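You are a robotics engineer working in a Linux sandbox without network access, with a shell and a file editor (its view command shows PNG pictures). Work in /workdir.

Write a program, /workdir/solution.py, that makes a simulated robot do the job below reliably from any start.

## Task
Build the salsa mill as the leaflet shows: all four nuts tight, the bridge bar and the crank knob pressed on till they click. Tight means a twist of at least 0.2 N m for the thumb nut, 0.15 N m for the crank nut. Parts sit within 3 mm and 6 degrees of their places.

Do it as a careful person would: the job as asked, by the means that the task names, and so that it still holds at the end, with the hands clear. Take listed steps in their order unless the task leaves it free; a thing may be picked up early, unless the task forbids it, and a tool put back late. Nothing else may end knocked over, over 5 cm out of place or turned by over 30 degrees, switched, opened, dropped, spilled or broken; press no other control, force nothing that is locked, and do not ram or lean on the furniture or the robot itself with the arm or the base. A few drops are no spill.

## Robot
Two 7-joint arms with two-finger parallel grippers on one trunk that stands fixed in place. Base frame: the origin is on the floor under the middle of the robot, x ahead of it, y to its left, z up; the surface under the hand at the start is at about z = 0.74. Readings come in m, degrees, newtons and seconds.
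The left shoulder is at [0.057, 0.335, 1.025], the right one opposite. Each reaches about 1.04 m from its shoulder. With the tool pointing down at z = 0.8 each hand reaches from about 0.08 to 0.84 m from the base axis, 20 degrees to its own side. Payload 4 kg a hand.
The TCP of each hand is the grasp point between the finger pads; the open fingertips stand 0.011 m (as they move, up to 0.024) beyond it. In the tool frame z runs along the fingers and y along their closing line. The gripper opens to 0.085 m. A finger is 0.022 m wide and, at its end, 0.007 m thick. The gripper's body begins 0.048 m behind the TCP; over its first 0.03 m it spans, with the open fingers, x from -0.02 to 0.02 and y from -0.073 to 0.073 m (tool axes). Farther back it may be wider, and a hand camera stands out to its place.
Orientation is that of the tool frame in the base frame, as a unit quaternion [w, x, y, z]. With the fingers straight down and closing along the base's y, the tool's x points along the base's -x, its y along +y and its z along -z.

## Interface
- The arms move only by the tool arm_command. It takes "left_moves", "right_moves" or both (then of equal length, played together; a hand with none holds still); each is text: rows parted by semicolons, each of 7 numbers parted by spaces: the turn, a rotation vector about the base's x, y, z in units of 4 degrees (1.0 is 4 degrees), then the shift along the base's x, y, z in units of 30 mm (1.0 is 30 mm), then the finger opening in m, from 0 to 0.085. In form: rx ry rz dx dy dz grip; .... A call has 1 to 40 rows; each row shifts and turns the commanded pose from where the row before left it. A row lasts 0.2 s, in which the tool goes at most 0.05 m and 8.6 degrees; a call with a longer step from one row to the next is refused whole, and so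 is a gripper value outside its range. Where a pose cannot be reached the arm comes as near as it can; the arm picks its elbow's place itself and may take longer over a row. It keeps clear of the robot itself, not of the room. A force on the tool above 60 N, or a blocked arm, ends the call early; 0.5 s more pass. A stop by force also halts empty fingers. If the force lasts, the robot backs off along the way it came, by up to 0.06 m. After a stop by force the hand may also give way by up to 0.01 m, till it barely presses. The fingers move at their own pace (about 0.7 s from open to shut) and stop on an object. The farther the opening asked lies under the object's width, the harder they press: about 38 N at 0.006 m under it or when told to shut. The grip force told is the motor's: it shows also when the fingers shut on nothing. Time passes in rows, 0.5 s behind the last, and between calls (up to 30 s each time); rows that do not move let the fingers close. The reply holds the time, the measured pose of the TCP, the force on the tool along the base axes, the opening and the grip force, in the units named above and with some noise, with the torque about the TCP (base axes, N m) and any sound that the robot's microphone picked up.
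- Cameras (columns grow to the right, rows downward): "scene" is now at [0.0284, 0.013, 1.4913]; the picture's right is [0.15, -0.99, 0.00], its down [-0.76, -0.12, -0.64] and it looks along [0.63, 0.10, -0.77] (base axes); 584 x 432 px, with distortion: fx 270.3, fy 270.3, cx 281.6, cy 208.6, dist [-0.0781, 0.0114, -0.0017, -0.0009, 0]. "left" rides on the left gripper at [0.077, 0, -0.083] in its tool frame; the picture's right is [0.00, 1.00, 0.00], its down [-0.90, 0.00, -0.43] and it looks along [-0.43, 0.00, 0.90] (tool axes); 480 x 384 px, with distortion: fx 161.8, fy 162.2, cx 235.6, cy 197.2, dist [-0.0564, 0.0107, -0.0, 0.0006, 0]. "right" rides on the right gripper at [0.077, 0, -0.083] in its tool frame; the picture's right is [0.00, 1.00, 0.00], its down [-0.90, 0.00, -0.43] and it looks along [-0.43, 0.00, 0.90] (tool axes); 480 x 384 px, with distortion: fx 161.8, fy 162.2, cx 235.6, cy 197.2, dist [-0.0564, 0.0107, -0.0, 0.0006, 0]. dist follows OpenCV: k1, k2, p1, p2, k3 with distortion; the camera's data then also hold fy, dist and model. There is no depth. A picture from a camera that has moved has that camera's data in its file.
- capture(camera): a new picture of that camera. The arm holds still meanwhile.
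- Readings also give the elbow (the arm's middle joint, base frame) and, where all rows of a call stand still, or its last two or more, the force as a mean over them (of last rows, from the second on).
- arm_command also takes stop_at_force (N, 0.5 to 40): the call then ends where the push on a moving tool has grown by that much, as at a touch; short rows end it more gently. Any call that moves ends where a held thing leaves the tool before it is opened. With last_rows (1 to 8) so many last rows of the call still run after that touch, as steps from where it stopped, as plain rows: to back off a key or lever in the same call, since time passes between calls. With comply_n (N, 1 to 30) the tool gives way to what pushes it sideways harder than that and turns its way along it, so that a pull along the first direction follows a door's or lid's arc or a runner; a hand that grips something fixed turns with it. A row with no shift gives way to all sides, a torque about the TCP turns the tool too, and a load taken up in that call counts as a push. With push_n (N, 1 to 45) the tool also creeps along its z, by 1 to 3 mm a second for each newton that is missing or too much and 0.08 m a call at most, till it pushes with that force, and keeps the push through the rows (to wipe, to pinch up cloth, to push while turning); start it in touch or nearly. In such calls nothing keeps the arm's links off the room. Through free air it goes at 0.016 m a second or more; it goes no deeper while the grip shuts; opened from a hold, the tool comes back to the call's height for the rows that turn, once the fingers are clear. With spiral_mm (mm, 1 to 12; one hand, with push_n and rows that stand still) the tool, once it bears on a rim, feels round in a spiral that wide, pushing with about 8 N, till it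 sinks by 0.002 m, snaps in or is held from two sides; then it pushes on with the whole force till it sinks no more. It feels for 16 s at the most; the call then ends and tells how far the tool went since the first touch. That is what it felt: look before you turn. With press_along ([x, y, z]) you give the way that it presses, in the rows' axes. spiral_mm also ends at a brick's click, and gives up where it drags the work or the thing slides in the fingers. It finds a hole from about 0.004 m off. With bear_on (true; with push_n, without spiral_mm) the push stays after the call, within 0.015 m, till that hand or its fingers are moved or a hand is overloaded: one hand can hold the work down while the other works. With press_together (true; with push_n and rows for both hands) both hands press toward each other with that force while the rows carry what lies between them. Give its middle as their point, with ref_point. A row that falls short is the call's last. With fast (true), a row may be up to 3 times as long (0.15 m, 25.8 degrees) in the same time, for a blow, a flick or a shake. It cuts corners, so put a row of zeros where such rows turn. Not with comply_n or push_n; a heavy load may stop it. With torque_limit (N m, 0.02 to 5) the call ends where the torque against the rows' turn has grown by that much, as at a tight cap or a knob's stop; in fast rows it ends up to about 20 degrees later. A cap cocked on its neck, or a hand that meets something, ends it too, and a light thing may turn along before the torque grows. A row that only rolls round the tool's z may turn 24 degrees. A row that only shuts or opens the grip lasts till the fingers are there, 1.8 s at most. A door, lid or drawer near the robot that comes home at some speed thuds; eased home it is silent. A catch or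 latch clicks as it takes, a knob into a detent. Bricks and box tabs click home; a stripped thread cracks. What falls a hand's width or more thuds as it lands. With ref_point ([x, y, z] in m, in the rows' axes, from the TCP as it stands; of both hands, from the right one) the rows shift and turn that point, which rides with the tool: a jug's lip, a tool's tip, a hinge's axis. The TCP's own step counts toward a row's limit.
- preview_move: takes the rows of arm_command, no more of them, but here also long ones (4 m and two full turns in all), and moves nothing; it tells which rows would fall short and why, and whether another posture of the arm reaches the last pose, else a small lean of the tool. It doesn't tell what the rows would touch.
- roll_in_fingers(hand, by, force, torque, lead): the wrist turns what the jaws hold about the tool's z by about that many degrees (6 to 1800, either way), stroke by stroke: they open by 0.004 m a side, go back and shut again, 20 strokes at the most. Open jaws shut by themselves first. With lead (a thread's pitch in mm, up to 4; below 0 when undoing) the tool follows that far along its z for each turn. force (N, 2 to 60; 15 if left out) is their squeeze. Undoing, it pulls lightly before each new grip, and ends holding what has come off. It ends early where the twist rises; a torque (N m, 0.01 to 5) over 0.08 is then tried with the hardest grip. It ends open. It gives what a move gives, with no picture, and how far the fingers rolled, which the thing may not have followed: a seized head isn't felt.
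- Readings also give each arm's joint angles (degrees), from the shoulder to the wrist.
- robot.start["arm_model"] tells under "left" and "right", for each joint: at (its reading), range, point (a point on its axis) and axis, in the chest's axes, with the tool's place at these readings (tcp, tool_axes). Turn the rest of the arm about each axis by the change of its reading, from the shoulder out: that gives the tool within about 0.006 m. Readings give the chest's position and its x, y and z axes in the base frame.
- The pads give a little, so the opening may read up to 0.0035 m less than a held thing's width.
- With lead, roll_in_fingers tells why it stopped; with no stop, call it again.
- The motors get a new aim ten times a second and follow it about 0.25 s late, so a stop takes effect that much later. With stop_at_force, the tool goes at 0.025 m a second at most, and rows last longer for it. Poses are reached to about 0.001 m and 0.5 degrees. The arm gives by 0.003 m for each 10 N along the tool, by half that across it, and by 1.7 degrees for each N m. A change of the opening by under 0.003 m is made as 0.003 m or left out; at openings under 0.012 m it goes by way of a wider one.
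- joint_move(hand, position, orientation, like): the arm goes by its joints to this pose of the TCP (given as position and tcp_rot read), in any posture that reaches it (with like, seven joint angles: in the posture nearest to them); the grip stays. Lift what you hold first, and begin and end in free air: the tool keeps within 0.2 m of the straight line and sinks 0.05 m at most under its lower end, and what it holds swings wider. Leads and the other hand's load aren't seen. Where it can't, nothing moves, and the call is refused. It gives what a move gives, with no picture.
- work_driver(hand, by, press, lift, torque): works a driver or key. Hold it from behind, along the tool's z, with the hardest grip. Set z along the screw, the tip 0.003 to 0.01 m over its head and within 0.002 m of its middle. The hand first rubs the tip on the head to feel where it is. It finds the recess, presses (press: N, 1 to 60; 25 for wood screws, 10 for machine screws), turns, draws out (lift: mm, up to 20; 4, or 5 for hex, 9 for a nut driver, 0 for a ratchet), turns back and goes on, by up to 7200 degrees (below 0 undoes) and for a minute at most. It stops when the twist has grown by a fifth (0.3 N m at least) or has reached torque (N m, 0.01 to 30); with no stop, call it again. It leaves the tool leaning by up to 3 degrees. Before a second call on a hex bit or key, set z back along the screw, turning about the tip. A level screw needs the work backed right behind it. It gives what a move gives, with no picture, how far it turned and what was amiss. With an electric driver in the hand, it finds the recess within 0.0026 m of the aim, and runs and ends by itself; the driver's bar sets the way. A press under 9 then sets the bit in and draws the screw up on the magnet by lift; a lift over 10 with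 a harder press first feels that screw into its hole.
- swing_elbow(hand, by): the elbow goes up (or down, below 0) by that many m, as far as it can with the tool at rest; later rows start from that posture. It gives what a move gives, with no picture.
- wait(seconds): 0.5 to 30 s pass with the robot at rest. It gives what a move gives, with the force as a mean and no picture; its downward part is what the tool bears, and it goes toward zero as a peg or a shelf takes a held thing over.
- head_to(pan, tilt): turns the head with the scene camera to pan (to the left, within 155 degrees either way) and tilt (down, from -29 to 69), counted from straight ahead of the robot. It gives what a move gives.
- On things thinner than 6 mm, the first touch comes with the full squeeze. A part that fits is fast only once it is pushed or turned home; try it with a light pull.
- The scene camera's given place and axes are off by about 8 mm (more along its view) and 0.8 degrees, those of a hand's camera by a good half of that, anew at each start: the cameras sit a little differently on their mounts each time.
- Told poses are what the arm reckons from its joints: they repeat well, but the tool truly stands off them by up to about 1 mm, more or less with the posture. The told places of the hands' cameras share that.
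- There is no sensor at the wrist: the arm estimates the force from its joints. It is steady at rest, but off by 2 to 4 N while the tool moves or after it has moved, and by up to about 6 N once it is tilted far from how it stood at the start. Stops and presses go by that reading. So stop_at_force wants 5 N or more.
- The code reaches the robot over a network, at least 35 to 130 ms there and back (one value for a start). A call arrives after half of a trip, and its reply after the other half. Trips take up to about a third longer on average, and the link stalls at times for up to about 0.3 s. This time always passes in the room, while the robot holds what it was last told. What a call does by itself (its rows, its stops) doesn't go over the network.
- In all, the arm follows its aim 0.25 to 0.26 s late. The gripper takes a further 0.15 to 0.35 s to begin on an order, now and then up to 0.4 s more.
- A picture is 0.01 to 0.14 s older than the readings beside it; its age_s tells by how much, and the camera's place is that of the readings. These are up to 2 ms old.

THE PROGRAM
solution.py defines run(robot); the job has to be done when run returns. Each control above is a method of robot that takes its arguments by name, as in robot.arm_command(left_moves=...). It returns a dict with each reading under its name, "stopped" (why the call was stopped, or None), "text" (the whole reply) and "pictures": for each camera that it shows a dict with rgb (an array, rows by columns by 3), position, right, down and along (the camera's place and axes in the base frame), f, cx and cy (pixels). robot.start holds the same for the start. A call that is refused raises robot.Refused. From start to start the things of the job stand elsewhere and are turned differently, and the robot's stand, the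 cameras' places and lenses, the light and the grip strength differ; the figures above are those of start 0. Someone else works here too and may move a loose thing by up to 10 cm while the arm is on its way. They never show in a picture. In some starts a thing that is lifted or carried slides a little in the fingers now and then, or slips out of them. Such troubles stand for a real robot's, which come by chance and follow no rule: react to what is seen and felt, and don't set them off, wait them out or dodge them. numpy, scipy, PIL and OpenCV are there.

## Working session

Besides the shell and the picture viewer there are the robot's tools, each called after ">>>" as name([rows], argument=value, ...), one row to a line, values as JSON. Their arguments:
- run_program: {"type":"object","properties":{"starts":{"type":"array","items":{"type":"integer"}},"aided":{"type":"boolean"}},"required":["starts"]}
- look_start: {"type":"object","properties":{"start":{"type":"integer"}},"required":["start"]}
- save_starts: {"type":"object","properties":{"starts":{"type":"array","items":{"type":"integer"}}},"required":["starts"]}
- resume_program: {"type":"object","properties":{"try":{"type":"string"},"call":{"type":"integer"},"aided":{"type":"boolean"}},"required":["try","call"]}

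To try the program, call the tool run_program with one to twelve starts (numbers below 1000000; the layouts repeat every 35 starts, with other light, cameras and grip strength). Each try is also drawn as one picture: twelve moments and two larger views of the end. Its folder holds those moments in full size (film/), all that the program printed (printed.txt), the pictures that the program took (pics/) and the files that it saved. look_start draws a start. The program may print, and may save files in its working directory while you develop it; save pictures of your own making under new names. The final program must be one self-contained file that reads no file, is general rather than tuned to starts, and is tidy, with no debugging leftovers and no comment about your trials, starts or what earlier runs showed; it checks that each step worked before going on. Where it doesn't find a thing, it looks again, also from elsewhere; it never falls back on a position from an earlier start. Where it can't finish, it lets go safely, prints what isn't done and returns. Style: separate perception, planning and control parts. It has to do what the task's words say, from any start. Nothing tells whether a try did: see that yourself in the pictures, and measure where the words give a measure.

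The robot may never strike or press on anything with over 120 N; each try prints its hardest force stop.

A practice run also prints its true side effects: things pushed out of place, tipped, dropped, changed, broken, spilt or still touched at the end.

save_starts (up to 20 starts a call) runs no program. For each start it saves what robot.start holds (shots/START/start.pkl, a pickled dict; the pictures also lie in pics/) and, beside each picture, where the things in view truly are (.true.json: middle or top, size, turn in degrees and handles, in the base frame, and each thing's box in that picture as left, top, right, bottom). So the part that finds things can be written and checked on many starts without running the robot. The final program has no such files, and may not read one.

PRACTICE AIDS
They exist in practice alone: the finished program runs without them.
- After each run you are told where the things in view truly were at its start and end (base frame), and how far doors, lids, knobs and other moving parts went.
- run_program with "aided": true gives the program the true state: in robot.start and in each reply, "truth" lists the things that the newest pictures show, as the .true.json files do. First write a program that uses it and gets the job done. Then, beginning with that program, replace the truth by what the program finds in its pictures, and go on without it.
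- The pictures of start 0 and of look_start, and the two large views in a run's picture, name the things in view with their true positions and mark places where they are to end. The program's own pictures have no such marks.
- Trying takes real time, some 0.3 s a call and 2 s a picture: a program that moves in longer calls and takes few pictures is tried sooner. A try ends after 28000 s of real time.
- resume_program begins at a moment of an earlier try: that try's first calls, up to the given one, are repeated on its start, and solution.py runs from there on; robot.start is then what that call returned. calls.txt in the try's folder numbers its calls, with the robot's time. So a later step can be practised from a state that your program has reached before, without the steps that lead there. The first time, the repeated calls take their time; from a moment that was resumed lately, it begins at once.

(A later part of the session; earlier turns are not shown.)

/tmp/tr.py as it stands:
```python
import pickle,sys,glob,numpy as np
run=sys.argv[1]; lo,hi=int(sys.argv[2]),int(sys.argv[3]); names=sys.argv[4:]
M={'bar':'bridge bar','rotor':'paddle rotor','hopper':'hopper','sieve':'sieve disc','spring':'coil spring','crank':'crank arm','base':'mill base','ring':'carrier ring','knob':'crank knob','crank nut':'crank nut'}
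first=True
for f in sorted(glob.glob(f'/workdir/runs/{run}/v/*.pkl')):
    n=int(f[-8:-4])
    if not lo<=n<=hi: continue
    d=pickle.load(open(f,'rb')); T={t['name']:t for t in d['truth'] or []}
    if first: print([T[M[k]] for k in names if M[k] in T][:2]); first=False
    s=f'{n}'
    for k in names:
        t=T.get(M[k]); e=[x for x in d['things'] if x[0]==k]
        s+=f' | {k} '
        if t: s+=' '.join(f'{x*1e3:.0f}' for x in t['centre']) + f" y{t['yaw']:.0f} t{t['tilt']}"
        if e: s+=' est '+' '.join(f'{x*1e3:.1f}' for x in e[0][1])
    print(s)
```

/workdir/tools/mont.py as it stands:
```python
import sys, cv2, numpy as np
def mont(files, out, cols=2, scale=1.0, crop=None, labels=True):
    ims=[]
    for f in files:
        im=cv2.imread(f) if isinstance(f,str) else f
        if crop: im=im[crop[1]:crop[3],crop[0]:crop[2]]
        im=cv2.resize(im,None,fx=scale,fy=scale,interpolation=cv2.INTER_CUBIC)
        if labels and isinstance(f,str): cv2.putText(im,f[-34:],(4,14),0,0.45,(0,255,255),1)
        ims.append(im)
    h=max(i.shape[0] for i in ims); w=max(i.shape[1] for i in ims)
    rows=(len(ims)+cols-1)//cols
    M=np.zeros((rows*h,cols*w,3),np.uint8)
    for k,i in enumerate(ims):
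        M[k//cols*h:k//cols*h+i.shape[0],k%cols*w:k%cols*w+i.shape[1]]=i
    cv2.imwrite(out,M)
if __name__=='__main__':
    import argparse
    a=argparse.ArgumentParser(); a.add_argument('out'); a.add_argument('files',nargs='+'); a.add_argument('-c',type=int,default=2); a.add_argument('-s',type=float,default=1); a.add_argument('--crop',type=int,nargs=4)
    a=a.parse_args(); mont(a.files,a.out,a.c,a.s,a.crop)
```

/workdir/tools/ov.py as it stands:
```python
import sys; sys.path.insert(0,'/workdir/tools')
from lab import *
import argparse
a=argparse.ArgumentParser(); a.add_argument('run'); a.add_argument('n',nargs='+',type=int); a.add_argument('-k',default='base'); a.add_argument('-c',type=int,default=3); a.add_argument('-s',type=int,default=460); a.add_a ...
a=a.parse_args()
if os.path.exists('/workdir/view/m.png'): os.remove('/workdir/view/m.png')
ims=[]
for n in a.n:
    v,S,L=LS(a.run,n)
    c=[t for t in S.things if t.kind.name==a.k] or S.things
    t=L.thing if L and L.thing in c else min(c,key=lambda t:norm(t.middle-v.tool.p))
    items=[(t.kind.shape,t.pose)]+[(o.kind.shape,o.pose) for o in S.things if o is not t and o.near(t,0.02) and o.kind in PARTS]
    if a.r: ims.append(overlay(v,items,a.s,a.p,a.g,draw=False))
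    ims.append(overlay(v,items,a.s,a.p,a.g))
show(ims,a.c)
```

```bash
cd /workdir; cat src/g_search.py; cat src/d_view.py
```

```text
class Thing:
    """A thing of some kind at a pose. Its score tells how well the pictures back that pose.

    Once it is built in, its host is the thing that it sits on; `clicked` tells whether it has snapped onto that.
    """

    def __init__(self, kind, pose, score=1.0):
        self.kind, self.pose, self.score = kind, pose, score
        self.host, self.clicked = None, False

    @property
    def middle(self):
        return self.pose.apply(self.kind.shape.middle)

    @property
    def cloud(self):
        return self.pose.apply(self.kind.shape.cloud)

    def near(self, other, gap=0.0):
        return norm(self.middle - other.middle) < self.kind.shape.radius + other.kind.shape.radius + gap

    def clashes(self, other):
        """Whether this thing would be in the other one, have its very edges, or lie behind the leaflet."""
        if other.kind.tone == "wood" or not self.near(other):
            return False
        if other.kind is LEAFLET:
            x, y, z = other.pose.local(self.cloud).T
            depth = (x - 0.58 * z)[np.abs(y) < 0.25]
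            return len(depth) > 0 and (depth.max() > 0.008 or depth.mean() > -0.008)
        edges = self.pose.apply(self.kind.shape.points)
        return np.isfinite(cKDTree(other.cloud).query(edges, distance_upper_bound=3.5 * MM)[0]).mean() > 0.35

    def rest_error(self, rest):
        """The least turn that brings this direction of the thing, or one alike to it, straight up."""
        up = self.pose.R[2]
        if self.kind.either_end and up[2] < 0:
            rest = -rest
        period = self.kind.period or 1e-6
        rest = turn(UP, round((azimuth(up) - azimuth(rest)) / period) * period) @ rest
        return shortest_turn(self.pose.R @ rest, UP)


def blockers(thing, things):
    """The (shape, pose) pairs that may hide some of a thing."""
    return [(other.kind.shape, other.pose) for other in things
            if other is not thing and other.kind.tone != "wood" and other.near(thing, 0.1)]


def best_views(thing, views, count):
    points = thing.cloud[spread_out(len(thing.kind.shape.cloud), 30)]
    worth = [view.shows(points).mean() / norm(view.pose.p - thing.middle) ** 2 for view in views]
    return [views[i] for i in np.argsort(worth)[::-1][:count] if worth[i] > 0]


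def backing(shape, pose, views, others):
    """How well the views back a rough pose."""
    edges = Edges(shape, pose, views, 4, others)
    return edges.support(1.5).mean() if edges.count else 0


def tone_share(thing, views, others):
    """The share of a thing's visible surface that has its kind's tone."""
    shape, (middle, spread) = thing.kind.shape, TONES[thing.kind.tone]
    points = shape.cloud[spread_out(len(shape.cloud), 300)]
    alike = [np.zeros(1)]
    for view in views:
        eye = thing.pose.local(view.pose.p)
        facing = thing.pose.apply(points[shape.first_hit(eye, points - eye) > 0.998])
        pixels = view.project(facing[view.shows(facing, others)])
        if len(pixels):
            tones = view.tones(sample(view.rgb, pixels[None]))[0]
            alike.append(norm((tones - middle) / spread, axis=1) < 2.5)
    return np.concatenate(alike).mean()


def fit_thing(kind, pose, views, known, any_yaw=False):
    """The thing that the views show near a pose; one that all but rests flat is taken to rest flat."""
    thing = Thing(kind, pose)
    views, others = best_views(thing, views, 5), blockers(thing, known)
    prior = looseness(5 * MM, 4 * MM, 12, 12)
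    if any_yaw:
        thing.pose, _ = refine(kind.shape, pose, views, prior, others, blurs=(2.5, 1.2))
        thing.pose = max((thing.pose @ upright((0, 0, 0), yaw) for yaw in np.arange(0, kind.period, 5)),
                         key=lambda turned: backing(kind.shape, turned, views[:3], others))
    thing.pose, thing.score = refine(kind.shape, thing.pose, views, prior, others, blurs=(3.0, 2.0, 1.2, 0.8, 0.6))
    error = min((thing.rest_error(rest) for rest in kind.rests), key=turn_angle)
    flat = thing.pose.turned(error, thing.middle)
    if norm(flat.apply(kind.shape.cloud) - thing.cloud, axis=1).max() < 2.5 * MM:
        thing.pose, thing.score = refine(kind.shape, flat, views, looseness(2 * MM, 2 * MM, 0.05, 3), others, (0.8, 0.6))
    thing.score *= min(1, 0.4 + tone_share(thing, views[:3], others))
    thing.score *= 1 if turn_angle(thing.rest_error(kind.rests[0])) < 15 else 0.9
    return thing


def leaning(kind):
    """Directions of a thing that point up when it leans on a board's edge or a peg."""
    most = min(np.degrees(np.arctan2(BOARD_Z - TABLE_Z, kind.shape.radius)), 45)
    ups = {}
    for rest in kind.rests[:2 if kind.shape.radius < 0.06 else 1]:
        for angle, about in itertools.product((most / 2, most), range(0, 360, 45) if kind.period else (90, 270)):
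            up = shortest_turn(UP, rest) @ turn(heading(about), angle) @ UP
            ups[tuple(up) if kind.period else round(angle_between(up, UP))] = up
    return list(ups.values())


class Search:
    """A search for things within a box of space, in some views, beside the things that are known."""

    PLAUSIBLE = 0.38

    def __init__(self, views, low, high, known=(), ruled_out=()):
        self.views, self.low, self.high = views, np.array(low), np.array(high)
        self.known, self.ruled_out = list(known), ruled_out

    def layers(self):
        return Layers(self.views, self.low, self.high)

    def free_cells(self):
        """The cells within the box that no known thing takes up."""
        layers = self.layers
        taken = np.zeros(layers.size[[2, 0, 1]], bool)
        for thing in self.known:
            cells = np.round((thing.cloud - layers.low) / layers.CELL).astype(int)
            x, y, z = cells[((cells >= 0) & (cells < layers.size)).all(1)].T
            for rise, dx, dy in itertools.product((0,) if thing.kind.tone == "wood" else (-1, 0, 1), (-1, 0), (-1, 0)):
                taken[np.clip(z + rise, 0, len(taken) - 1), x + dx, y + dy] = True
        inside = [(self.low[i] <= layers.ticks[i]) & (layers.ticks[i] <= self.high[i]) for i in (0, 1)]
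        return (~taken & inside[0][:, None] & inside[1]).ravel()

    def guesses(self, kind, ups, highest, count, yaws=None):
        """The most promising poses for a thing that rests with one of these directions up."""
        matches, free = [], self.free_cells() if ups else None
        for up in ups:
            span = 360 if abs(up[2]) < 0.9999 else 0 if kind.roundish else kind.period
            step = np.clip(np.degrees(5 * MM / kind.shape.radius), 3, 20) * (8 if kind.roundish else 1)
            matches += self.layers.matches(kind, up, yaws or np.arange(0, max(span, 1), step), highest, free)
        picked = []
        for score, pose in sorted(matches, key=lambda match: -match[0]):
            if len(picked) == count or score < 0.12:
                break
            guess = Thing(kind, pose, score)
            twins = [other for other in picked if norm((other.middle - guess.middle)[:2]) < kind.shape.radius * 0.7]
            if len(twins) < 3 and all(angle_between(other.pose.axis, pose.axis) > 25
                                      or abs(other.middle[2] - guess.middle[2]) > 7 * MM for other in twins):
                picked.append(guess)
        return [guess.pose for guess in picked]

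    def is_new(self, thing, found):
        return (thing.score > self.PLAUSIBLE and thing.cloud[:, 2].min() > TABLE_Z - 6 * MM
                and not any(map(thing.clashes, self.known + found))
                and not any(other.kind is thing.kind and norm(other.middle - thing.middle) < 0.012
                            for other in self.ruled_out))

    def find(self, kind, count=1, expected=(), highest=BOARD_Z + 0.014):
        """Up to count things of a kind: first where they are expected, then resting in ever less usual ways."""
        fits = [fit_thing(kind, pose, self.views, self.known, any_yaw)
                for pose in expected for any_yaw in {False, kind.roundish}]
        sure = 0.5 if kind.shape.radius > 0.04 else 0.64

        def rank(fit):
            unmoved = any(norm(fit.pose.p - pose.p) < 6 * MM and angle_between(fit.pose.axis, pose.axis) < 12
                          for pose in expected)
            return -fit.score * (1.12 if unmoved else 1)

        for ups in ([], kind.rests[:1], kind.rests[1:], leaning(kind)):
            fits += [fit_thing(kind, pose, self.views, self.known, kind.roundish)
                     for pose in self.guesses(kind, ups, highest, 3 * count + 3)]
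            found = []
            for thing in sorted(fits, key=rank):
                if len(found) < count and self.is_new(thing, found):
                    found.append(thing)
            if len(found) == count and found[-1].score > sure:
                break
        note("find", kind.name, len(fits), [(round(t.score, 2), mm(t.middle), round(t.pose.tilt)) for t in sorted(fits, key=lambda fit: -fit.score)[:count + 1]], len(found))  #DEV
        self.known += found
        return found


# ======================================================================================
# Perception: pictures
# ======================================================================================

NOMINAL_MOUNT = Pose([0.077, 0, -0.083], turn(Y_AXIS, -25.5) @ turn(UP, 90))


class Camera:
    """What is learnt about a hand camera: where it sits on its tool, and how it shows the table's grey."""

    def __init__(self):
        self.mount, self.grey = NOMINAL_MOUNT, np.zeros(3, np.float32)


class View:
    """One picture of a hand camera. It is placed from the TCP reading, in the frame that the arm moves in."""

    def __init__(self, picture, camera, tcp, opening):
        self.rgb, self.camera, self.opening = np.ascontiguousarray(picture["rgb"]), camera, opening
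        axes = Rotation.from_matrix(np.array([picture["right"], picture["down"], picture["along"]]).T).as_matrix()
        self.tool = Pose(tcp, axes @ NOMINAL_MOUNT.R.T)
        self.matrix = np.array([[picture["f"], 0, picture["cx"]],
                                [0, picture.get("fy", picture["f"]), picture["cy"]], [0, 0, 1.0]])
        self.distortion = np.array(picture.get("dist", np.zeros(5)), float)

    @property
    def pose(self):
        return self.tool @ self.camera.mount

    def channels(self):
        """Brightness and two colour differences, for finding edges."""
        mixing = np.array([[0.25, 0.5, 0.25], [0.9, -0.9, 0], [0.4, 0.4, -0.8]])
        return cv2.transform(cv2.GaussianBlur(self.rgb.astype(np.float32), (0, 0), 0.5), mixing)

    def tones(self, colours):
        """Logarithmic brightness, redness and yellowness of an image, counted from the table's grey."""
        mixing = np.array([[1 / 3, 1 / 3, 1 / 3], [1, -1, 0], [0, 1, -1]])
        return cv2.transform(np.log(colours.astype(np.float32) + 6), mixing) - self.camera.grey

    def project(self, points):
        """Pixels of points; those behind the camera or far off its axis come out far outside."""
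        local = self.pose.local(points).reshape(-1, 3)
        x, y = (local[:, :2] / np.maximum(local[:, 2:], 1e-3)).T
        r2 = x * x + y * y
        k1, k2, p1, p2, k3 = self.distortion
        gain = 1 + r2 * (k1 + r2 * (k2 + r2 * k3))
        u = (x * gain + 2 * p1 * x * y + p2 * (r2 + 2 * x * x)) * self.matrix[0, 0] + self.matrix[0, 2]
        v = (y * gain + p1 * (r2 + 2 * y * y) + 2 * p2 * x * y) * self.matrix[1, 1] + self.matrix[1, 2]
        return np.where(((local[:, 2] > 0.01) & (r2 < 5))[:, None], np.c_[u, v], -1000.0)

    def bearings(self, pixels):
        """Unit rays through pixels, in the camera's axes."""
        flat = cv2.undistortPointsIter(np.array(pixels, float).reshape(-1, 1, 2), self.matrix, self.distortion,
                                       None, None, (cv2.TERM_CRITERIA_COUNT, 25, 0)).reshape(-1, 2)
        return unit(np.c_[flat, np.ones(len(flat))])

    def at_height(self, pixels, z):
        rays = self.bearings(pixels) @ self.pose.R.T
        return self.pose.p + rays * ((z - self.pose.p[2]) / np.minimum(rays[:, 2], -1e-3))[:, None]

    def free_range(self):
        """Per pixel, how far the camera sees before the hand is in the way; 0 along the picture's border."""
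        rows, columns = self.rgb.shape[:2]
        grid = np.stack(np.meshgrid(np.arange(1, columns, 3), np.arange(1, rows, 3)), axis=-1)
        camera = self.tool.inverse() @ self.pose
        rays = self.bearings(grid) @ camera.R.T
        ranges = np.min([box.first_hit(camera.p, rays) for box in hand_boxes(self.opening)[:-1]], axis=0)
        ranges = np.minimum(ranges, 9).reshape(grid.shape[:2]).astype(np.float32)
        ranges = cv2.erode(cv2.resize(ranges, (columns, rows), interpolation=cv2.INTER_NEAREST), np.ones((3, 3)))
        return np.pad(ranges[5:-5, 5:-5], 5).astype(np.float16)

    def shows(self, points, others=()):
        """Which points lie in the picture, hidden neither by the hand nor by other (shape, pose) pairs."""
        columns, rows = np.clip(self.project(points) + 0.5, 0, np.array(self.rgb.shape[1::-1]) - 1).astype(int).T
        seen = self.free_range[rows, columns] > 0.99 * norm(points - self.pose.p, axis=1)
        seen[seen] = unhidden(self.pose.p, points[seen], others)
        return seen


def sample(image, pixels):
    """Interpolates an image at an array of pixel positions (rows, columns, 2)."""
    return cv2.remap(image, pixels.astype(np.float32), None, cv2.INTER_CUBIC, borderMode=cv2.BORDER_REPLICATE)


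class Edges:
    """The visible edges of a posed shape in some views, with the contrast steps found across each.

    For every edge point, `offsets` and `strengths` list the steps along its normal in the picture,
    and `motion` tells how many pixels it moves along that normal for a small shift and turn of the shape.
    """

    PEAKS = 5

    def __init__(self, shape, pose, views, reach, others=(), pivot=None):
        self.centre = pose.apply(shape.middle if pivot is None else pivot)
        found = [self.measure(shape, pose, view, reach, others) for view in views]
        found = [part for part in found if part is not None]
        self.count = sum(len(part[0]) for part in found)
        if self.count:
            self.motion, self.offsets, self.strengths, self.outline = map(np.concatenate, zip(*found))

    def measure(self, shape, pose, view, reach, others):
        points, tangents, normals, outline = shape.edges(pose.local(view.pose.p))
        points, tangents, normals = pose.apply(points), tangents @ pose.R.T, normals @ pose.R.T
        pixels = view.project(points)
        slopes = np.stack([(view.project(points + step) - pixels) / 1e-4 for step in np.eye(3) * 1e-4], axis=2)
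        along = np.einsum("nij,nj->ni", slopes, tangents)
        keep = view.shows(points, others) & (norm(along, axis=1) > 0.2 * norm(slopes, axis=(1, 2)))
        if not keep.any():
            return None
        points, normals, outline, pixels, slopes, along = (a[keep] for a in (points, normals, outline, pixels, slopes,
                                                                             unit(along)))
        across = along[:, ::-1] * [1, -1]
        per_shift = np.einsum("ni,nij->nj", across, slopes)
        outward = np.where((per_shift * normals).sum(1) < 0, -1.0, 1.0)[:, None]
        across, per_shift = across * outward, per_shift * outward
        steps = np.arange(-reach - 1.25, reach + 1.3, 0.5)
        line = pixels[:, None] + steps[None, :, None] * across[:, None]
        profile = sum(sample(view.channels, line + side * along[:, None]) for side in (-1, 0, 1)) / 3
        slope = norm(profile[:, 3:] - profile[:, :-3], axis=2) / 1.5
        left, middle, right = slope[:, :-2], slope[:, 1:-1], slope[:, 2:]
        height = np.where((middle >= left) & (middle > right), middle, 0)
        place = steps[1:-4] + 0.75 + 0.25 * (left - right) / np.minimum(left - 2 * middle + right, -1e-6)
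        best = np.argsort(-height, axis=1)[:, :self.PEAKS]
        height, place = np.take_along_axis(height, best, 1), np.take_along_axis(place, best, 1)
        faint = 1.5 + 0.04 * np.median(profile[..., 0], axis=1, keepdims=True)
        strength = height ** 2 / (height ** 2 + faint ** 2)
        motion = np.c_[per_shift, np.cross(points - self.centre, per_shift)]
        return motion, np.where(height > 0, place, 99), strength, outline

    def support(self, blur, change=np.zeros(6)):
        """Per edge point, how well a contrast step backs it after a small change of pose: 0 to 1."""
        miss = (self.offsets - (self.motion @ change)[:, None]) / blur
        return (self.strengths * np.exp(-0.5 * np.minimum(miss * miss, 50))).max(1)

    def solve(self, prior, offset, blurs):
        """The small change of pose that best explains the steps, under a Gaussian prior on it."""
        change = np.zeros(6)
        for blur in blurs:
            miss = self.offsets - (self.motion @ change)[:, None]
            weights = self.strengths * np.exp(-0.5 * np.minimum((miss / blur) ** 2, 50))
            weights /= weights.sum(1, keepdims=True) + 0.25
            scale = 0.25 / blur ** 2
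            information = (self.motion * weights.sum(1)[:, None]).T @ self.motion * scale + prior
            pull = self.motion.T @ (weights * self.offsets).sum(1) * scale - prior @ offset
            change = np.linalg.solve(information, pull)
        return change


def moved_by(pose, centre, change):
    return pose.turned(spin(change[3:]), centre).shifted(change[:3])


def looseness(xy, z, tilt, yaw, R=np.eye(3)):
    """The information matrix of a prior with these spreads, in the axes R; xy and tilt may be pairs."""
    spread = np.r_[np.broadcast_to(xy, 2), z, np.radians(np.broadcast_to(tilt, 2)), np.radians(yaw)]
    axes = np.kron(np.eye(2), R)
    return axes @ np.diag(1 / spread ** 2) @ axes.T


def refine(shape, pose, views, prior, others=(), blurs=(2.0, 1.0, 0.6), pivot=None):
    """Draws a pose onto the edges in the views; returns it with the share of its edges that are backed.

    The prior bounds the shift of the pivot, a point of the shape, and the turn about it.
    """
    start, pivot = pose, shape.middle if pivot is None else pivot
    for blur in blurs:
        edges = Edges(shape, pose, views, 2.5 * blur + 1, others, pivot)
        if edges.count < 12:
            return start, 0.0
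        offset = np.r_[edges.centre - start.apply(pivot), rotvec_of(pose.R @ start.R.T)]
        change = edges.solve(prior, offset, [blur] * 3 + [blur * 0.8] * 3)
        pose = moved_by(pose, edges.centre, change)
    return pose, float(np.average(edges.support(0.7, change), weights=1 + edges.outline))
```

```bash
cd /workdir; export OMP_NUM_THREADS=1; cat tools/lab.py; python3 tools/ov.py 021_start12 652 655 659 666 727 730 734 741 -k bar -c 4 -s 400 -p 1.2
```

```text
import sys, glob, pickle, os
sys.path.insert(0,'/workdir/tools')
_src=''.join(open(f).read() for f in sorted(glob.glob('/workdir/src/*.py')))
exec(compile(_src,'/workdir/build_src.py','exec')); open('/workdir/build_src.py','w').write(_src)
from mont import mont
VERB=[True]
def note(*a):
    if VERB[0]: print(*a)
def mm(v,d=0): return '('+' '.join(f'{x*1e3:.{d}f}' for x in np.ravel(v))+')'
np.set_printoptions(precision=4, suppress=True, linewidth=170)
def q2R(q): return Rotation.from_quat([q[1], q[2], q[3], q[0]]).as_matrix()
def overlay(view,items,size=460,pad=1.12,gain=1.15,draw=True,centre=None,half=None,label=None):
    if centre is None:
        uv=np.vstack([view.project(p.apply(s.cloud)) for s,p in items[:1]]); uv=uv[uv[:,0]>-500]
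        if not len(uv): uv=np.array([[0,0],[480,384]])
        centre=(uv.min(0)+uv.max(0))/2; half=min(max((uv.max(0)-uv.min(0)).max()/2*pad+3,12),260)
    k=size/2/half
    M=np.array([[k,0,size/2-k*centre[0]],[0,k,size/2-k*centre[1]]])
    im=cv2.convertScaleAbs(cv2.warpAffine(view.rgb[:,:,::-1],M,(size,size),flags=cv2.INTER_CUBIC),alpha=gain)
    for s,p in (items if draw else []):
        P,_,_,o=s.edges(p.local(view.pose.p)); P=p.apply(P); ok=view.shows(P,[(a,b) for a,b in items if b is not p])
        for q,oo in zip(view.project(P[ok])@M[:,:2].T+M[:,2],o[ok]):
            cv2.circle(im,(int(q[0]*8),int(q[1]*8)),8,(0,255,0) if oo else (255,200,0),-1,cv2.LINE_AA,3)
    cv2.putText(im,label or getattr(view,'name',''),(4,16),0,0.55,(255,0,255),2)
    return im
def fit_circle(views,shape,pose,r,z,at=(0,0),fixz=False):
    out=[]
    for blur in (1.5,1.0,0.6,0.5):
        A=[];O=[];S=[]
        class C:
            middle=np.zeros(3)
            def edges(s,eye):
                P,o=Lathe([(0,0),(1,0),(0,1)],at).ring(r*MM,z*MM,1*MM)
                ok=shape.first_hit(eye,P-eye)>1-0.003/np.linalg.norm(eye-P,axis=1)
                return P[ok],np.cross(UP,o)[ok],o[ok],np.ones(ok.sum(),bool)
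        e=Edges(C(),pose,views,2.5*blur+1)
        if e.count<10: return '(-)'
        o=pose.local(e.points)-[at[0]*MM,at[1]*MM,0]; o[:,2]=0; o=unit(o)@pose.R.T
        J=np.c_[(e.motion[:,:3]*o).sum(1),e.motion[:,:3]@pose.axis]*MM; x=np.zeros(2)
        for it in range(8):
            w=e.strengths*np.exp(-0.5*((e.offsets-(J@x)[:,None])/blur)**2); w/=w.sum(1,keepdims=True)+0.25
            x=np.linalg.solve((J*w.sum(1)[:,None]).T@J+np.diag([1e-3,1e6 if fixz else 1e-1]),J.T@(w*e.offsets).sum(1))
        r+=x[0]; z+=x[1]
    return f'({r:.1f},{z:.1f}|{w.sum(1).mean():.2f})'
def mkview(q,cam=None):
    if cam is None:
        cam=Camera()
        if q.get('mount'): cam.mount=Pose(*q['mount'])
        if q.get('grey') is not None: cam.grey=q['grey']
    v=View(q['pic'],cam,q['tcp'],q['w']); v.truth=q.get('truth'); v.arm=q['hand']; return v
def LV(run,n):
    v=mkview(pickle.load(open(glob.glob(f'/workdir/runs/{run}*/v/{n:04d}.pkl')[0],'rb'))); v.name=f'{run[:3]}:{n}'; return v
def raw(v,s=1.0,gain=1.15):
    im=cv2.convertScaleAbs(cv2.resize(v.rgb[:,:,::-1],None,fx=s,fy=s,interpolation=cv2.INTER_CUBIC),alpha=gain); cv2.putText(im,getattr(v,'name',''),(4,16),0,0.55,(255,0,255),2); return im
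def show(ims,cols=3,out='m'):
    mont(ims,f'/workdir/view/{out}.png',cols)
NAMES={'mill base':'base','catch bowl':'bowl','mill leg':'leg','carrier ring':'ring','hopper':'hopper','sieve disc':'sieve','paddle rotor':'rotor','coil spring':'spring','crank arm':'crank','thumb nut':'thumb nut','bridge bar':'bar','crank nut':'crank nut','crank knob':'knob'}
def data(s):
    D=pickle.load(open('/workdir/tools/data.pkl','rb'))[s]; V=[]; C={h:Camera() for h in ('left','right')}
    for f in sorted(glob.glob(f"/workdir/runs/{D['run']}/v/*.pkl")):
        q=pickle.load(open(f,'rb'))
        if q['hand']!='scene':
            v=mkview(q,C[q['hand']]); v.name=f"{s}:{int(f[-8:-4])}"; V.append(v)
    for h in C: C[h].mount=Pose(*D[h]); C[h].grey=table_grey([v for v in V if v.arm==h])
    return V,[dict(t,kind=NAMES[t['name']]) for t in D['truth'] if t['name'] in NAMES]
def survey_only(V):
    return [v for h in ('left','right') for v in [v for v in V if v.arm==h][:-5]]
STARTS=[0,1,2,3,4,5,6,7,11,13,14,15,16,17,18,19]
def tpose(t):
    off={'ring':(0,-.011),'crank':(-.032,0)}.get(t['kind'],(0,0))
    return upright([*t['centre'][:2], t['foot_top_z'][0]], t['yaw'])@Pose([off[0], off[1], 0])
KINDS={k.name:k for k in PARTS}; SHAPES={k.name:k.shape for k in PARTS}
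ALL={k.name:k for k in PARTS+[LEAFLET]+list(BOARDS.values())}
def LS(run,n):
    """view + believed scene (+ load) at a picture"""
    q=pickle.load(open(glob.glob(f'/workdir/runs/{run}*/v/{n:04d}.pkl')[0],'rb')); v=mkview(q); v.name=f'{run}:{n}'
    S=Scene(); S.low,S.high=q['bounds']; S.things=[Thing(ALL[a],Pose(p,R)) for a,p,R,h in q['things']]
    for t,(a,p,R,h) in zip(S.things,q['things']): t.host=None if h is None else S.things[h]
    L=None
    if q['load']:
        i,p,R,pin_,w=q['load']; L=Load.__new__(Load); L.thing,L.hold,L.pinched,L.width=S.things[i],Pose(p,R),pin_,w; L.thing.pose=v.tool@L.hold
    return v,S,L
```

View /workdir/view/m.png

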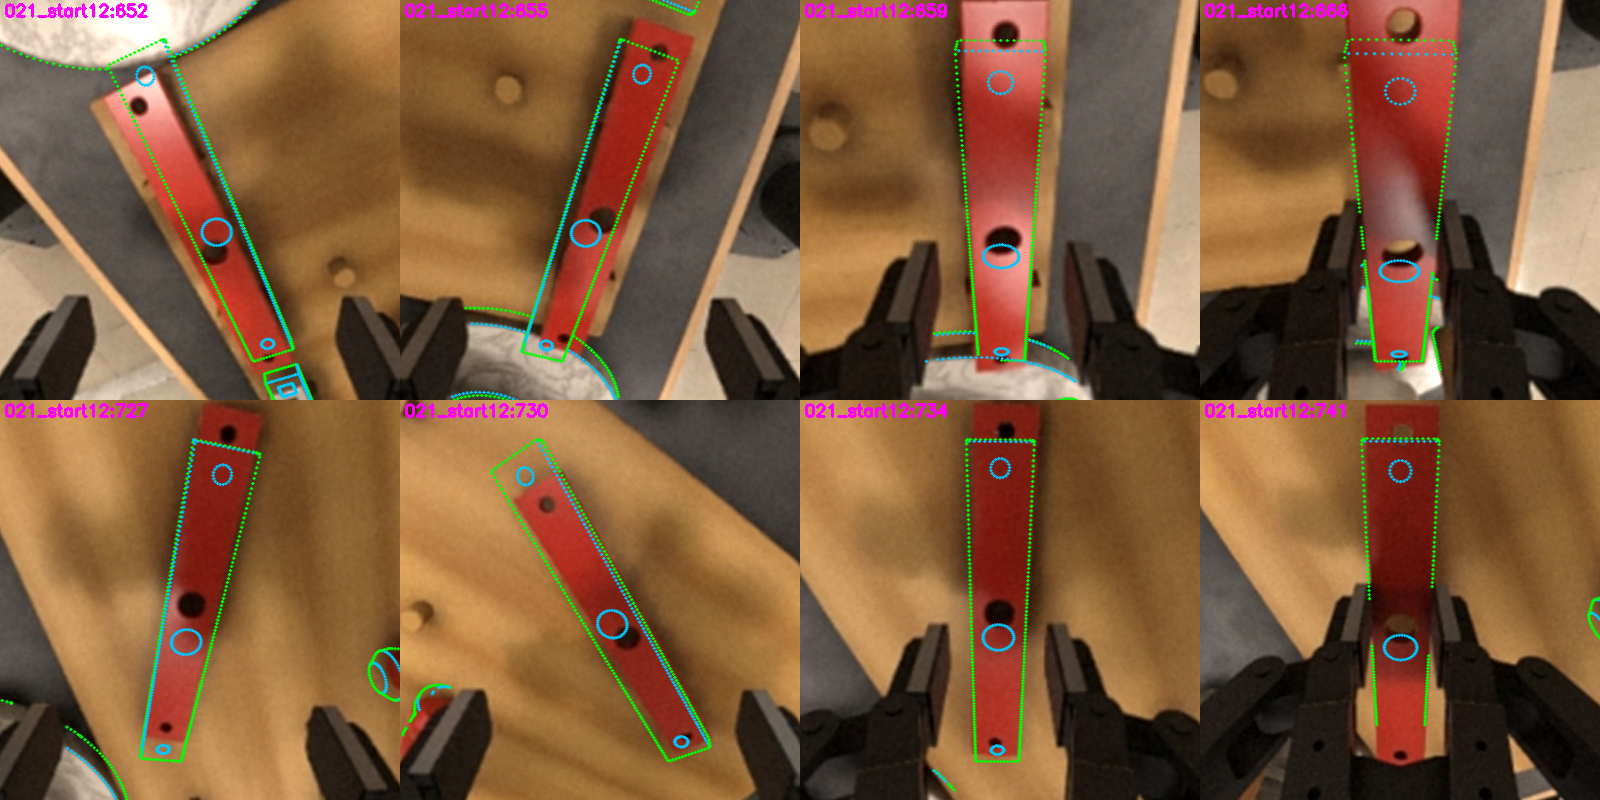

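```bash
cd /workdir; sed -n 56,340p src/n_plan.py
```

```text
        return self.arm is other.arm and norm(mine.p - theirs.p) < 0.012 and turn_between(mine, theirs) < 25

    def key_poses(self):
        pick, place = self.start @ self.grasp.tool, self.seat.goal(self.offset) @ self.grasp.tool
        return [backed_off(pick), pick, pick.raised(PICK_LIFT), place.raised(self.seat.engage + HOVER), place,
                backed_off(place)]


def pose_key(pose):
    return np.round(np.r_[pose.p * 2000, pose.R[:, 1:].ravel() * 100]).astype(int).tobytes()


class Planner:
    """Chooses arms, grasps, viewpoints and paths. Its costs are about 1 for each thing that is slightly awkward."""

    def __init__(self, scene, arms):
        self.scene, self.arms = scene, arms
        self.keep_clear, self.failed, self.put_aside = [], [], []

    def room(self, without=None):
        return Room([thing for thing in self.scene.things if thing is not without])

    def strain(self, arm, tool):
        """The arm's strain, with its wrist kept over the table and on its own side."""
        wrist = tool.p - arm.reach.hand * tool.axis
        crossing = -arm.side * wrist[1]
        if not self.scene.low[1] - 0.08 < wrist[1] < self.scene.high[1] + 0.08 or crossing > 0.22 or wrist[0] < 0.17:
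            return np.inf
        return arm.reach.strain(tool) + (max(crossing, 0) / 0.15) ** 2 + (max(0.27 - wrist[0], 0) / 0.07) ** 2

    def effort(self, arm, tool, rise):
        """The cost of working at a pose, if nothing were in the way."""
        lean = angle_between(tool.axis, -UP)
        if lean > 70:
            return np.inf
        poses = tool, tool.raised(rise), backed_off(tool)
        return sum(self.strain(arm, pose) for pose in poses) / 2 + (lean / 50) ** 2

    @staticmethod
    def crowding(room, tool, width, opening, own, squeeze=0.0):
        """The cost of how near the hand comes to things: open along its axis, shut straight up and down."""
        others = room.around(tool.p)
        both = np.vstack([others, own])
        tests = [(tool, opening, both), (tool, width, others),
                 *[(backed_off(tool, back), opening, both) for back in (0.013, 0.026, 0.04)],
                 *[(tool.raised(rise), width, others) for rise in (0.02, 0.045, 0.08, 0.12)],
                 *[(backed_off(tool).raised(rise), opening, both) for rise in (0.03, 0.07)]]
        gap = np.inf
        for test in tests:
            gap = min(gap, room.gap(*test))
            if gap < -squeeze:
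                return np.inf
        return (max(3 * MM - gap, 0) / (1.7 * MM)) ** 2 + (max(7 * MM - gap, 0) / (6 * MM)) ** 2

    def transfers(self, thing, seat, squeeze=0.0, room=None, held=None):
        """Yields ways to bring a thing to a seat, best first. A thing in hand is given with its (arm, grasp)."""
        room, efforts, crowdings = room or self.room(thing), {}, {}
        rise, cloud = seat.engage + HOVER, thing.kind.shape.cloud
        if held:
            picks = [(0.0, held[0], thing.pose, held[1])]
        else:
            picks = [(grasp.cost + self.effort(arm, start @ grasp.tool, PICK_LIFT), arm, start, grasp)
                     for start in alike_poses(thing) for grasp in grasps(thing.kind)
                     if start.R[2] @ grasp.tool.axis < -0.34 for arm in self.arms]
        queue, order = [], itertools.count()

        def add_goals(cost, arm, start, grasp, opening):
            roll = arm.reach.posture(start @ grasp.tool)[4]
            for offset in seat.offsets:
                tool = seat.goal(offset) @ grasp.tool
                key = arm, pose_key(tool)
                if key not in efforts:
                    efforts[key] = self.effort(arm, tool, rise), arm.reach.posture(tool)[4]
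                plan = Transfer(arm, thing, start, grasp, seat, offset)
                plan.opening = opening
                push(cost + efforts[key][0] + abs(efforts[key][1] - roll) / 250, check_goal, plan)

        def check_pick(cost, arm, start, grasp):
            cost += 2 * sum(map(Transfer(arm, thing, start, grasp, seat, None).resembles, self.failed))
            for penalty, gap in ((0, 7 * MM), (0.5, 4.5 * MM), (1.0, 3 * MM)):
                opening = max(grasp.width + 2 * gap, 0.013)
                crowding = self.crowding(room, start @ grasp.tool, grasp.width, opening, start.apply(cloud), squeeze)
                if crowding < 1 or gap == 3 * MM or np.isfinite(crowding) and penalty:
                    return push(cost + penalty + crowding, add_goals, arm, start, grasp, opening)

        def check_goal(cost, plan):
            goal = seat.goal(plan.offset)
            key = pose_key(goal @ plan.grasp.tool)
            if key not in crowdings:
                crowdings[key] = self.crowding(room, goal @ plan.grasp.tool, plan.grasp.width,
                                               release_opening(plan.grasp.width), goal.apply(cloud), squeeze)
            push(cost + crowdings[key], None, plan)

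        def push(cost, step, *arguments):
            if cost < 14:
                heapq.heappush(queue, (cost, next(order), step, arguments))

        for cost, *pick in picks:
            push(cost, *((add_goals, *pick, None) if held else (check_pick, *pick)))
        while queue:
            cost, _, step, arguments = heapq.heappop(queue)
            if step:
                step(cost, *arguments)
            else:
                arguments[0].cost = cost
                yield arguments[0]

    def spare_seat(self, thing, up, toward=None):
        """A seat on free ground near a thing, or on its way to a point, where it rests with this direction up."""
        room, radius = self.room(thing), thing.kind.shape.radius
        resting = top_view(thing.kind, tuple(up))[0]
        outline = resting.apply(thing.kind.shape.cloud)
        x, y = np.moveaxis(room.places, 2, 0)
        margin = np.min([x - self.scene.low[0], y - self.scene.low[1], self.scene.high[1] - y], axis=0)
        free = np.min([room.free_radius(), margin - 0.015,
                       *[norm(room.places - point[:2], axis=2) - 0.125 for point in self.keep_clear]], axis=0)
        fits = {yaw: room.fits(upright((0, 0, 0), yaw).apply(outline), free > 0.006) for yaw in range(0, 360, 30)}
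        cost = (norm(room.places - (thing.middle if toward is None else (thing.middle + toward) / 2)[:2], axis=2)
                + 2 * np.maximum(np.abs(x - 0.52) - 0.08, 0) + 5 * np.maximum(radius + 0.035 - free, 0)
                + np.where(np.any(list(fits.values()), axis=0), 0, np.inf) + 20 * np.maximum(x - 0.72, 0))
        offsets = []
        for _ in range(3):
            cell = np.unravel_index(np.argmin(cost), cost.shape)
            offsets += [upright([*room.places[cell], room.floor[cell]], yaw) @ resting for yaw in fits if fits[yaw][cell]]
            cost[norm(room.places - room.places[cell], axis=2) < 0.1] = np.inf
        return Seat(None, offsets)

    def spare_seats(self, thing, toward=None):
        """Seats to put a thing aside on: upright, or on its side if it is far from upright now."""
        sideways = [up for up in thing.kind.rests if abs(up[2]) < 0.2 and thing.pose.axis[2] < 0.5]
        return (self.spare_seat(thing, up, toward) for up in [UP] + sideways[:1])

    def ways_aside(self, thing):
        """Yields ways to put a thing on free ground; at last also those that brush past other things."""
        for squeeze in SQUEEZES:
            for seat in self.spare_seats(thing):
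                yield from itertools.islice(self.transfers(thing, seat, squeeze), 4)

    def seat_for_load(self, arm):
        """A seat on free ground for what an arm holds; a little above the ground if the fingers reach below it."""
        thing = arm.load.thing
        grounds = [*self.spare_seats(thing), self.spare_seat(thing, thing.pose.R[2])]
        seats = [Seat(None, [offset.raised(gap * MM) for offset in ground.offsets])
                 for gap, ground in itertools.product((0, 4, 8, 16), grounds)]
        return next((seat for seat in seats if any(self.transfers(thing, seat, held=(arm, arm.load.grasp)))), seats[-1])

    def regrasps(self, thing, seat, squeeze):
        """Moves to free ground from where a thing is easier to bring to its seat; they bear the cost of both."""
        room, plans = self.room(thing), []
        for spare in self.spare_seats(thing, seat.goal(seat.offsets[0]).p):
            goals = []
            for plan in itertools.islice(self.transfers(thing, spare, squeeze, room), 200):
                goal = spare.goal(plan.offset)
                if len(goals) < 5 and all(norm(goal.p - other.p) > 0.05 or angle_between(goal.axis, other.axis) > 50
                                          for other in goals):
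                    goals.append(goal)
                    onward = next(self.transfers(Thing(thing.kind, goal), seat, squeeze, room), None)
                    if onward or goal.tilt < thing.pose.tilt - 30:
                        plan.seat = Seat(None, [plan.offset])
                        plan.cost += 2.5 + 1.5 * self.put_aside.count(thing) + (onward.cost if onward else 8)
                        plans.append(plan)
        return plans

    def next_moves(self, thing, seat):
        """Yields moves that bring a thing nearer to its seat, best first.

        They go straight to the seat, or to a spare place to grasp it anew, or clear a neighbour out of the way.
        """
        for squeeze in SQUEEZES:
            direct = list(itertools.islice(self.transfers(thing, seat, squeeze), 6))
            yield from (plan for plan in direct if plan.cost < 5)
            yield from sorted([plan for plan in direct if plan.cost >= 5] + self.regrasps(thing, seat, squeeze),
                              key=lambda plan: plan.cost)
            for other in self.scene.loose():
                if other is not thing and other.near(thing, 0.04) and not squeeze:
                    room = Room([third for third in self.scene.things if third not in (thing, other)])
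                    if any(next(self.transfers(thing, place, room=room), None)
                           for place in (seat, *self.spare_seats(thing))):
                        self.keep_clear.append(thing.middle)
                        yield from self.ways_aside(other)

    def upright_tools(self, point, opening, own, arms=None, yaws=None):
        """(cost, arm, tool) for the fingertips at a point with the tool upright, best first."""
        room = Room([thing for thing in self.scene.things if thing is not own])
        options = []
        for arm, yaw in itertools.product(arms or self.arms, yaws or range(0, 360, 15)):
            tool = Pose(point + UP * tip_depth(opening), tool_rotation(yaw))
            cost = self.effort(arm, tool, 0.02) + abs(arm.reach.posture(tool)[4]) / 100
            if np.isfinite(cost):
                cost += self.crowding(room, tool, opening, opening, np.zeros((0, 3)), 2 * MM)
            options.append((cost + norm((point - arm.reach.shoulder)[:2]) * 5, arm, tool))
        return sorted((option for option in options if np.isfinite(option[0])), key=lambda option: option[0])

    def nearest_arm(self, point):
        return min(self.arms, key=lambda arm: norm(point - arm.reach.shoulder))

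    def viewpoints(self, arm, point, distance, count):
        """Poses in free air from which an arm's camera sees a point from well apart."""
        room, body = self.room(arm.load and arm.load.thing), arm.body(FULL_OPENING)
        outward, options = (point - arm.reach.shoulder) * [1, 1, 0], []
        for yaw, lean in itertools.product(range(0, 360, 20), (0,) if arm.load else (0, 20, 38)):
            tool = backed_off(Pose(point, tool_rotation(yaw, lean_toward(outward, lean))), distance)
            lift = max(room.lift_needed(tool, body), 0)
            tool = tool.raised(lift)
            for pull in (0, 0.04, 0.08, 0.14):
                near = tool.shifted(-unit(outward) * pull)
                near = near.raised(max(room.lift_needed(near, body), 0))
                cost = self.strain(arm, near) + lean / 40 + (near.p[2] - tool.p[2] + lift + pull) / 0.04
                if np.isfinite(cost):
                    options.append((cost, near, near.apply(NOMINAL_MOUNT.p) - point, arm.reach.posture(near)[4]))
                    break
        chosen, roll = [], arm.roll
        for _ in range(count if options else 0):
            best = min(options, key=lambda option: option[0] + abs(option[3] - roll) / 200 + sum(
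                (max(48 - angle_between(option[2], other[2]), 0) / 14) ** 2 for other in chosen))
            chosen.append(best)
            roll = best[3]
        return [option[1] for option in chosen]

    def path(self, arm, target, opening):
        """Waypoints from above an arm's pose to above a target that pass over all things, as low as that allows."""
        room, body, start = self.room(arm.load and arm.load.thing), arm.body(opening), arm.pose
        straight = [start] + arm.reach.route(start, arm.roll, [target], 0.03, 7)
        inward = unit((arm.reach.shoulder - (start.p + target.p) / 2) * [1, 1, 0])
        options = []
        for pull in (0, 0.08, 0.16, -0.08):
            poses = [pose.shifted(inward * pull * np.sin(np.pi * i / (len(straight) - 1)))
                     for i, pose in enumerate(straight)]
            lows = np.array([pose.p[2] + room.lift_needed(pose, body) for pose in poses])
            if not arm.load:
                far = norm((target.p - start.p)[:2]) > 0.12
                lows[1:-1] = np.max([lows, [pose.p[2] for pose in poses], [far * 0.87] * len(poses)], axis=0)[1:-1]
            lows = ndimage.maximum_filter1d(lows, 3)
            lows[[0, -1]] = np.maximum(lows[[0, -1]], [start.p[2], target.p[2]])
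            heights = np.minimum(np.maximum.accumulate(lows), np.maximum.accumulate(lows[::-1])[::-1])
            poses = [pose.raised(height - pose.p[2]) for pose, height in zip(poses, heights)]
            beyond = sum(not arm.reach.shortest < arm.reach.posture(pose)[0] < arm.reach.longest for pose in poses)
            options.append((beyond + abs(pull) + 1.5 * heights.max(), pull, poses))
            if not beyond and not pull and heights.max() < max(start.p[2], target.p[2]) + 0.05:
                break
        return min(options)[2]

    def crank_holds(self, crank):
        """(cost, arm, tool) for fingers that straddle the pin of a crank at this pose from outside, best first."""
        options = []
        for arm, swing, lean in itertools.product(self.arms, (0, -15, 15, -30, 30), (55, 65)):
            outward = heading(crank.yaw + swing)
            R = tool_rotation(azimuth(outward) + 180, lean_toward(-outward, lean))
            tool = backed_off(Pose(crank.apply(np.array([64, 0, 22]) * MM), R), 0.012)
            cost = (self.strain(arm, tool) + self.strain(arm, backed_off(tool, 0.05)) + abs(swing) / 25 + lean / 50
                    + abs(wrap(azimuth(outward) - 105 * arm.side)) / 40)
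            options.append((cost, arm, tool))
        return sorted(options, key=lambda option: option[0])

    def ring_yaws(self, base):
        """The ring's yaws on the base that leave the crank where one hand can hold it, best first."""
        costs = {yaw: self.crank_holds(base.pose @ upright(UP * 0.181, yaw))[0][0] for yaw in (0, 120, 240)}
        return [yaw for yaw in sorted(costs, key=costs.get) if costs[yaw] <= min(costs.values()) + 0.7]

    def mill_site(self, base):
        """Where the base should stand for upright hands to reach all its nuts; None if they do so already."""
        def spare_reach(points, z):
            wrists = np.concatenate([points, np.full((*points.shape[:-1], 1), z)], axis=-1)
            return np.array([arm.reach.longest - norm(wrists + UP * arm.reach.hand - arm.reach.shoulder, axis=-1)
                             for arm in self.arms])

        def shortfall(centres, angles):
            rods = centres[:, None] + ROD_CIRCLE * MM * np.array([heading(angle)[:2] for angle in angles])
            return 0.02 - np.minimum(spare_reach(rods, 0.925).max(0).min(1), spare_reach(centres, 0.985).min(0))

        here = base.pose.p[:2]
        if shortfall(here[None], base.pose.yaw + np.array([90, 210, 330]))[0] <= 0:
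            return None
        sites = here + np.stack(np.meshgrid(np.arange(-0.28, 0, 0.01), np.arange(-0.1, 0.101, 0.01)), -1).reshape(-1, 2)
        sites = sites[sites[:, 0] > self.scene.low[0] + 0.1]
        cost = norm(sites - here, axis=1) + 6 * np.maximum(shortfall(sites, range(0, 360, 20)) + 0.015, 0)
        for board in self.room().boards:
            ways = [np.c_[here + (sites - here) * share, np.full(len(sites), BOARD_Z)] for share in (0.25, 0.5, 0.75, 1)]
            gaps = np.min([board.kind.shape.bodies[0].distance(board.pose.local(way)) for way in ways], axis=0)
            cost += 2 * np.maximum(0.125 - gaps, 0) + 6 * np.maximum(0.1 - gaps, 0)
        return np.r_[sites[np.argmin(cost)], base.pose.p[2]] if len(sites) else None


def release_opening(width):
    return max(width + 9 * MM, 0.014)
```

```bash
cd /workdir; python3 /tmp/tr.py 021_start12 60 260 base bar crank | cut -c1-200 | awk 'NR>1' | awk '{k=$4 $5 $15 $16; if (k!=p) print; p=k}' | head -30; grep '^==' runs/021_start12/trace.txt | grep -E 'drag|plan' | head -12; cat src/l_room.py
```

```text
60 | base 728 103 814 y-90 t0 est 728.3 103.1 738.8 | bar 529 -112 768 y-98 t0 est 529.3 -111.2 763.6 | crank 509 -264 780 y-98 t0 est 513.2 -232.1 765.1
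118 | base 684 83 814 y-110 t0 est 662.6 100.6 738.6 | bar 529 -112 768 y-98 t0 est 529.2 -113.9 762.6 | crank 509 -264 780 y-98 t0 est 513.2 -232.1 765.1
141 | base 631 65 814 y-124 t0 est 620.9 81.8 738.8 | bar 526 -118 768 y-97 t0 est 529.2 -113.9 762.6 | crank 508 -270 780 y-97 t0 est 513.2 -232.1 765.1
164 | base 573 65 814 y-133 t0 est 567.4 79.3 738.9 | bar 522 -123 768 y-96 t0 est 529.2 -113.9 762.6 | crank 507 -276 780 y-96 t0 est 513.2 -232.1 765.1
== #73 [188/32] plan bowl left aside 0.2 lean [0, 0] open (19)
== #103 [241/36] drag left 0.9 (-70 -8 0)
== #125 [288/40] drag right 0.9 (-70 -0 0)
== #148 [347/44] drag right 0.9 (-68 15 0)
== #177 [414/47] plan bowl left seat 0.2 lean [0, 0] open (19)
== #211 [478/49] plan leg left seat 0.1 lean [0, 0] open (36)
== #244 [543/51] plan leg left seat 0.1 lean [0, 0] open (36)
== #277 [610/52] plan leg left seat 0.3 lean [15, 15] open (36)
== #311 [685/57] plan ring left seat 0.9 lean [0, 0] open (30)
== #343 [747/59] plan thumb nut left seat 0.2 lean [0, 0] open (39)
== #397 [1218/61] plan thumb nut left seat 0.2 lean [0, 0] open (39)
== #451 [1660/64] plan thumb nut left seat 0.2 lean [0, 0] open (39)


class HandModel:
    """The hand's boxes at one opening, laid out for quick tests."""

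    def __init__(self, opening):
        boxes = hand_boxes(opening)
        self.axes = np.hstack([box.pose.R for box in boxes])
        self.offsets = np.concatenate([box.pose.p @ box.pose.R for box in boxes])
        self.halves = np.concatenate([box.half for box in boxes])
        self.skin = np.vstack([box.surface(4 * MM if box.half.min() < 4 * MM else 20 * MM) for box in boxes])

    def gap(self, points):
        """The least distance to points given in the tool's frame; below 0 if one is inside."""
        points = points[(np.abs(points[:, 0] - 0.02) < 0.09) & (np.abs(points[:, 1]) < 0.09) & (points[:, 2] < 0.035)]
        beyond = (np.abs(points @ self.axes - self.offsets) - self.halves).reshape(len(points), len(self.halves) // 3, 3)
        return (norm(np.maximum(beyond, 0), axis=2) + np.minimum(beyond.max(2), 0)).min(initial=0.01)


@functools.cache
def hand_model(opening_mm):
    return HandModel(opening_mm * MM)


def hand_at(opening):
    return hand_model(round(opening / MM))


class Room:
    """All that stands in a hand's way, as points and as a map of heights."""

    CELL = 5 * MM
    LOW, SIZE = np.array([0.0, -1.0]), (260, 400)

    def __init__(self, things):
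        self.boards, clouds = [thing for thing in things if thing.kind.tone == "wood"], [np.zeros((0, 3))]
        for thing in things:
            cloud = thing.cloud
            if thing.kind is LEAFLET:
                cloud = np.vstack([cloud + thing.pose.R[:, 1] * side for side in (-0.04, 0.04)])
            clouds.append(cloud[cloud[:, 2] > BOARD_Z + MM] if thing in self.boards else cloud)
        self.cloud = np.vstack(clouds)
        self.places = self.LOW + (np.stack(np.indices(self.SIZE), axis=-1) + 0.5) * self.CELL
        self.floor = np.full(self.SIZE, TABLE_Z)
        for board in self.boards:
            slab = board.kind.shape.bodies[0]
            offsets = (self.places - board.pose.apply(slab.pose.p)[:2]) @ board.pose.R[:2, :2]
            self.floor[(np.abs(offsets) < slab.half[:2]).all(2)] = BOARD_Z
        self.tops = self.floor.copy()
        np.maximum.at(self.tops, self.cells(self.cloud), self.cloud[:, 2])
        self.safe_tops = ndimage.maximum_filter(self.tops, 7) + 0.018

    def cells(self, points):
        return tuple(np.clip((points[:, :2] - self.LOW) // self.CELL, 0, np.array(self.SIZE) - 1).astype(int).T)

    def lift_needed(self, tool, body):
        """How far the tool must rise for points that ride with it to pass well over everything."""
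        points = tool.apply(body)
        return (self.safe_tops[self.cells(points)] - points[:, 2]).max()

    def gap(self, tool, opening, cloud):
        """The least distance between the hand and the table, the boards and a cloud of points."""
        hand = hand_at(opening)
        gaps = [hand.gap(tool.local(cloud))]
        skin = tool.apply(hand.skin)
        low = skin[skin[:, 2] < BOARD_Z + 0.008]
        if len(low):
            gaps.append(2 * (low[:, 2].min() - TABLE_Z - MM))
            gaps += [2 * (board.kind.shape.bodies[0].distance(board.pose.local(low)).min() - MM) for board in self.boards]
        return min(gaps)

    def around(self, point):
        return self.cloud[norm(self.cloud - point, axis=1) < 0.36]

    def fits(self, points, free):
        """Per cell, whether the footprint of points given from that cell lies all on free cells."""
        steps = np.round(points[:, :2] / self.CELL).astype(np.int32)
        half = np.abs(steps).max()
        footprint = cv2.fillConvexPoly(np.zeros((2 * half + 1,) * 2, np.uint8), cv2.convexHull(half + steps[:, ::-1]), 1)
        return cv2.erode(free.astype(np.uint8), footprint) > 0

    def free_radius(self):
        """Per cell, how far it is to the nearest thing or board's edge."""
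        level = ndimage.maximum_filter(self.tops, 3) == ndimage.minimum_filter(self.floor, 3)
        return ndimage.distance_transform_edt(level) * self.CELL
```

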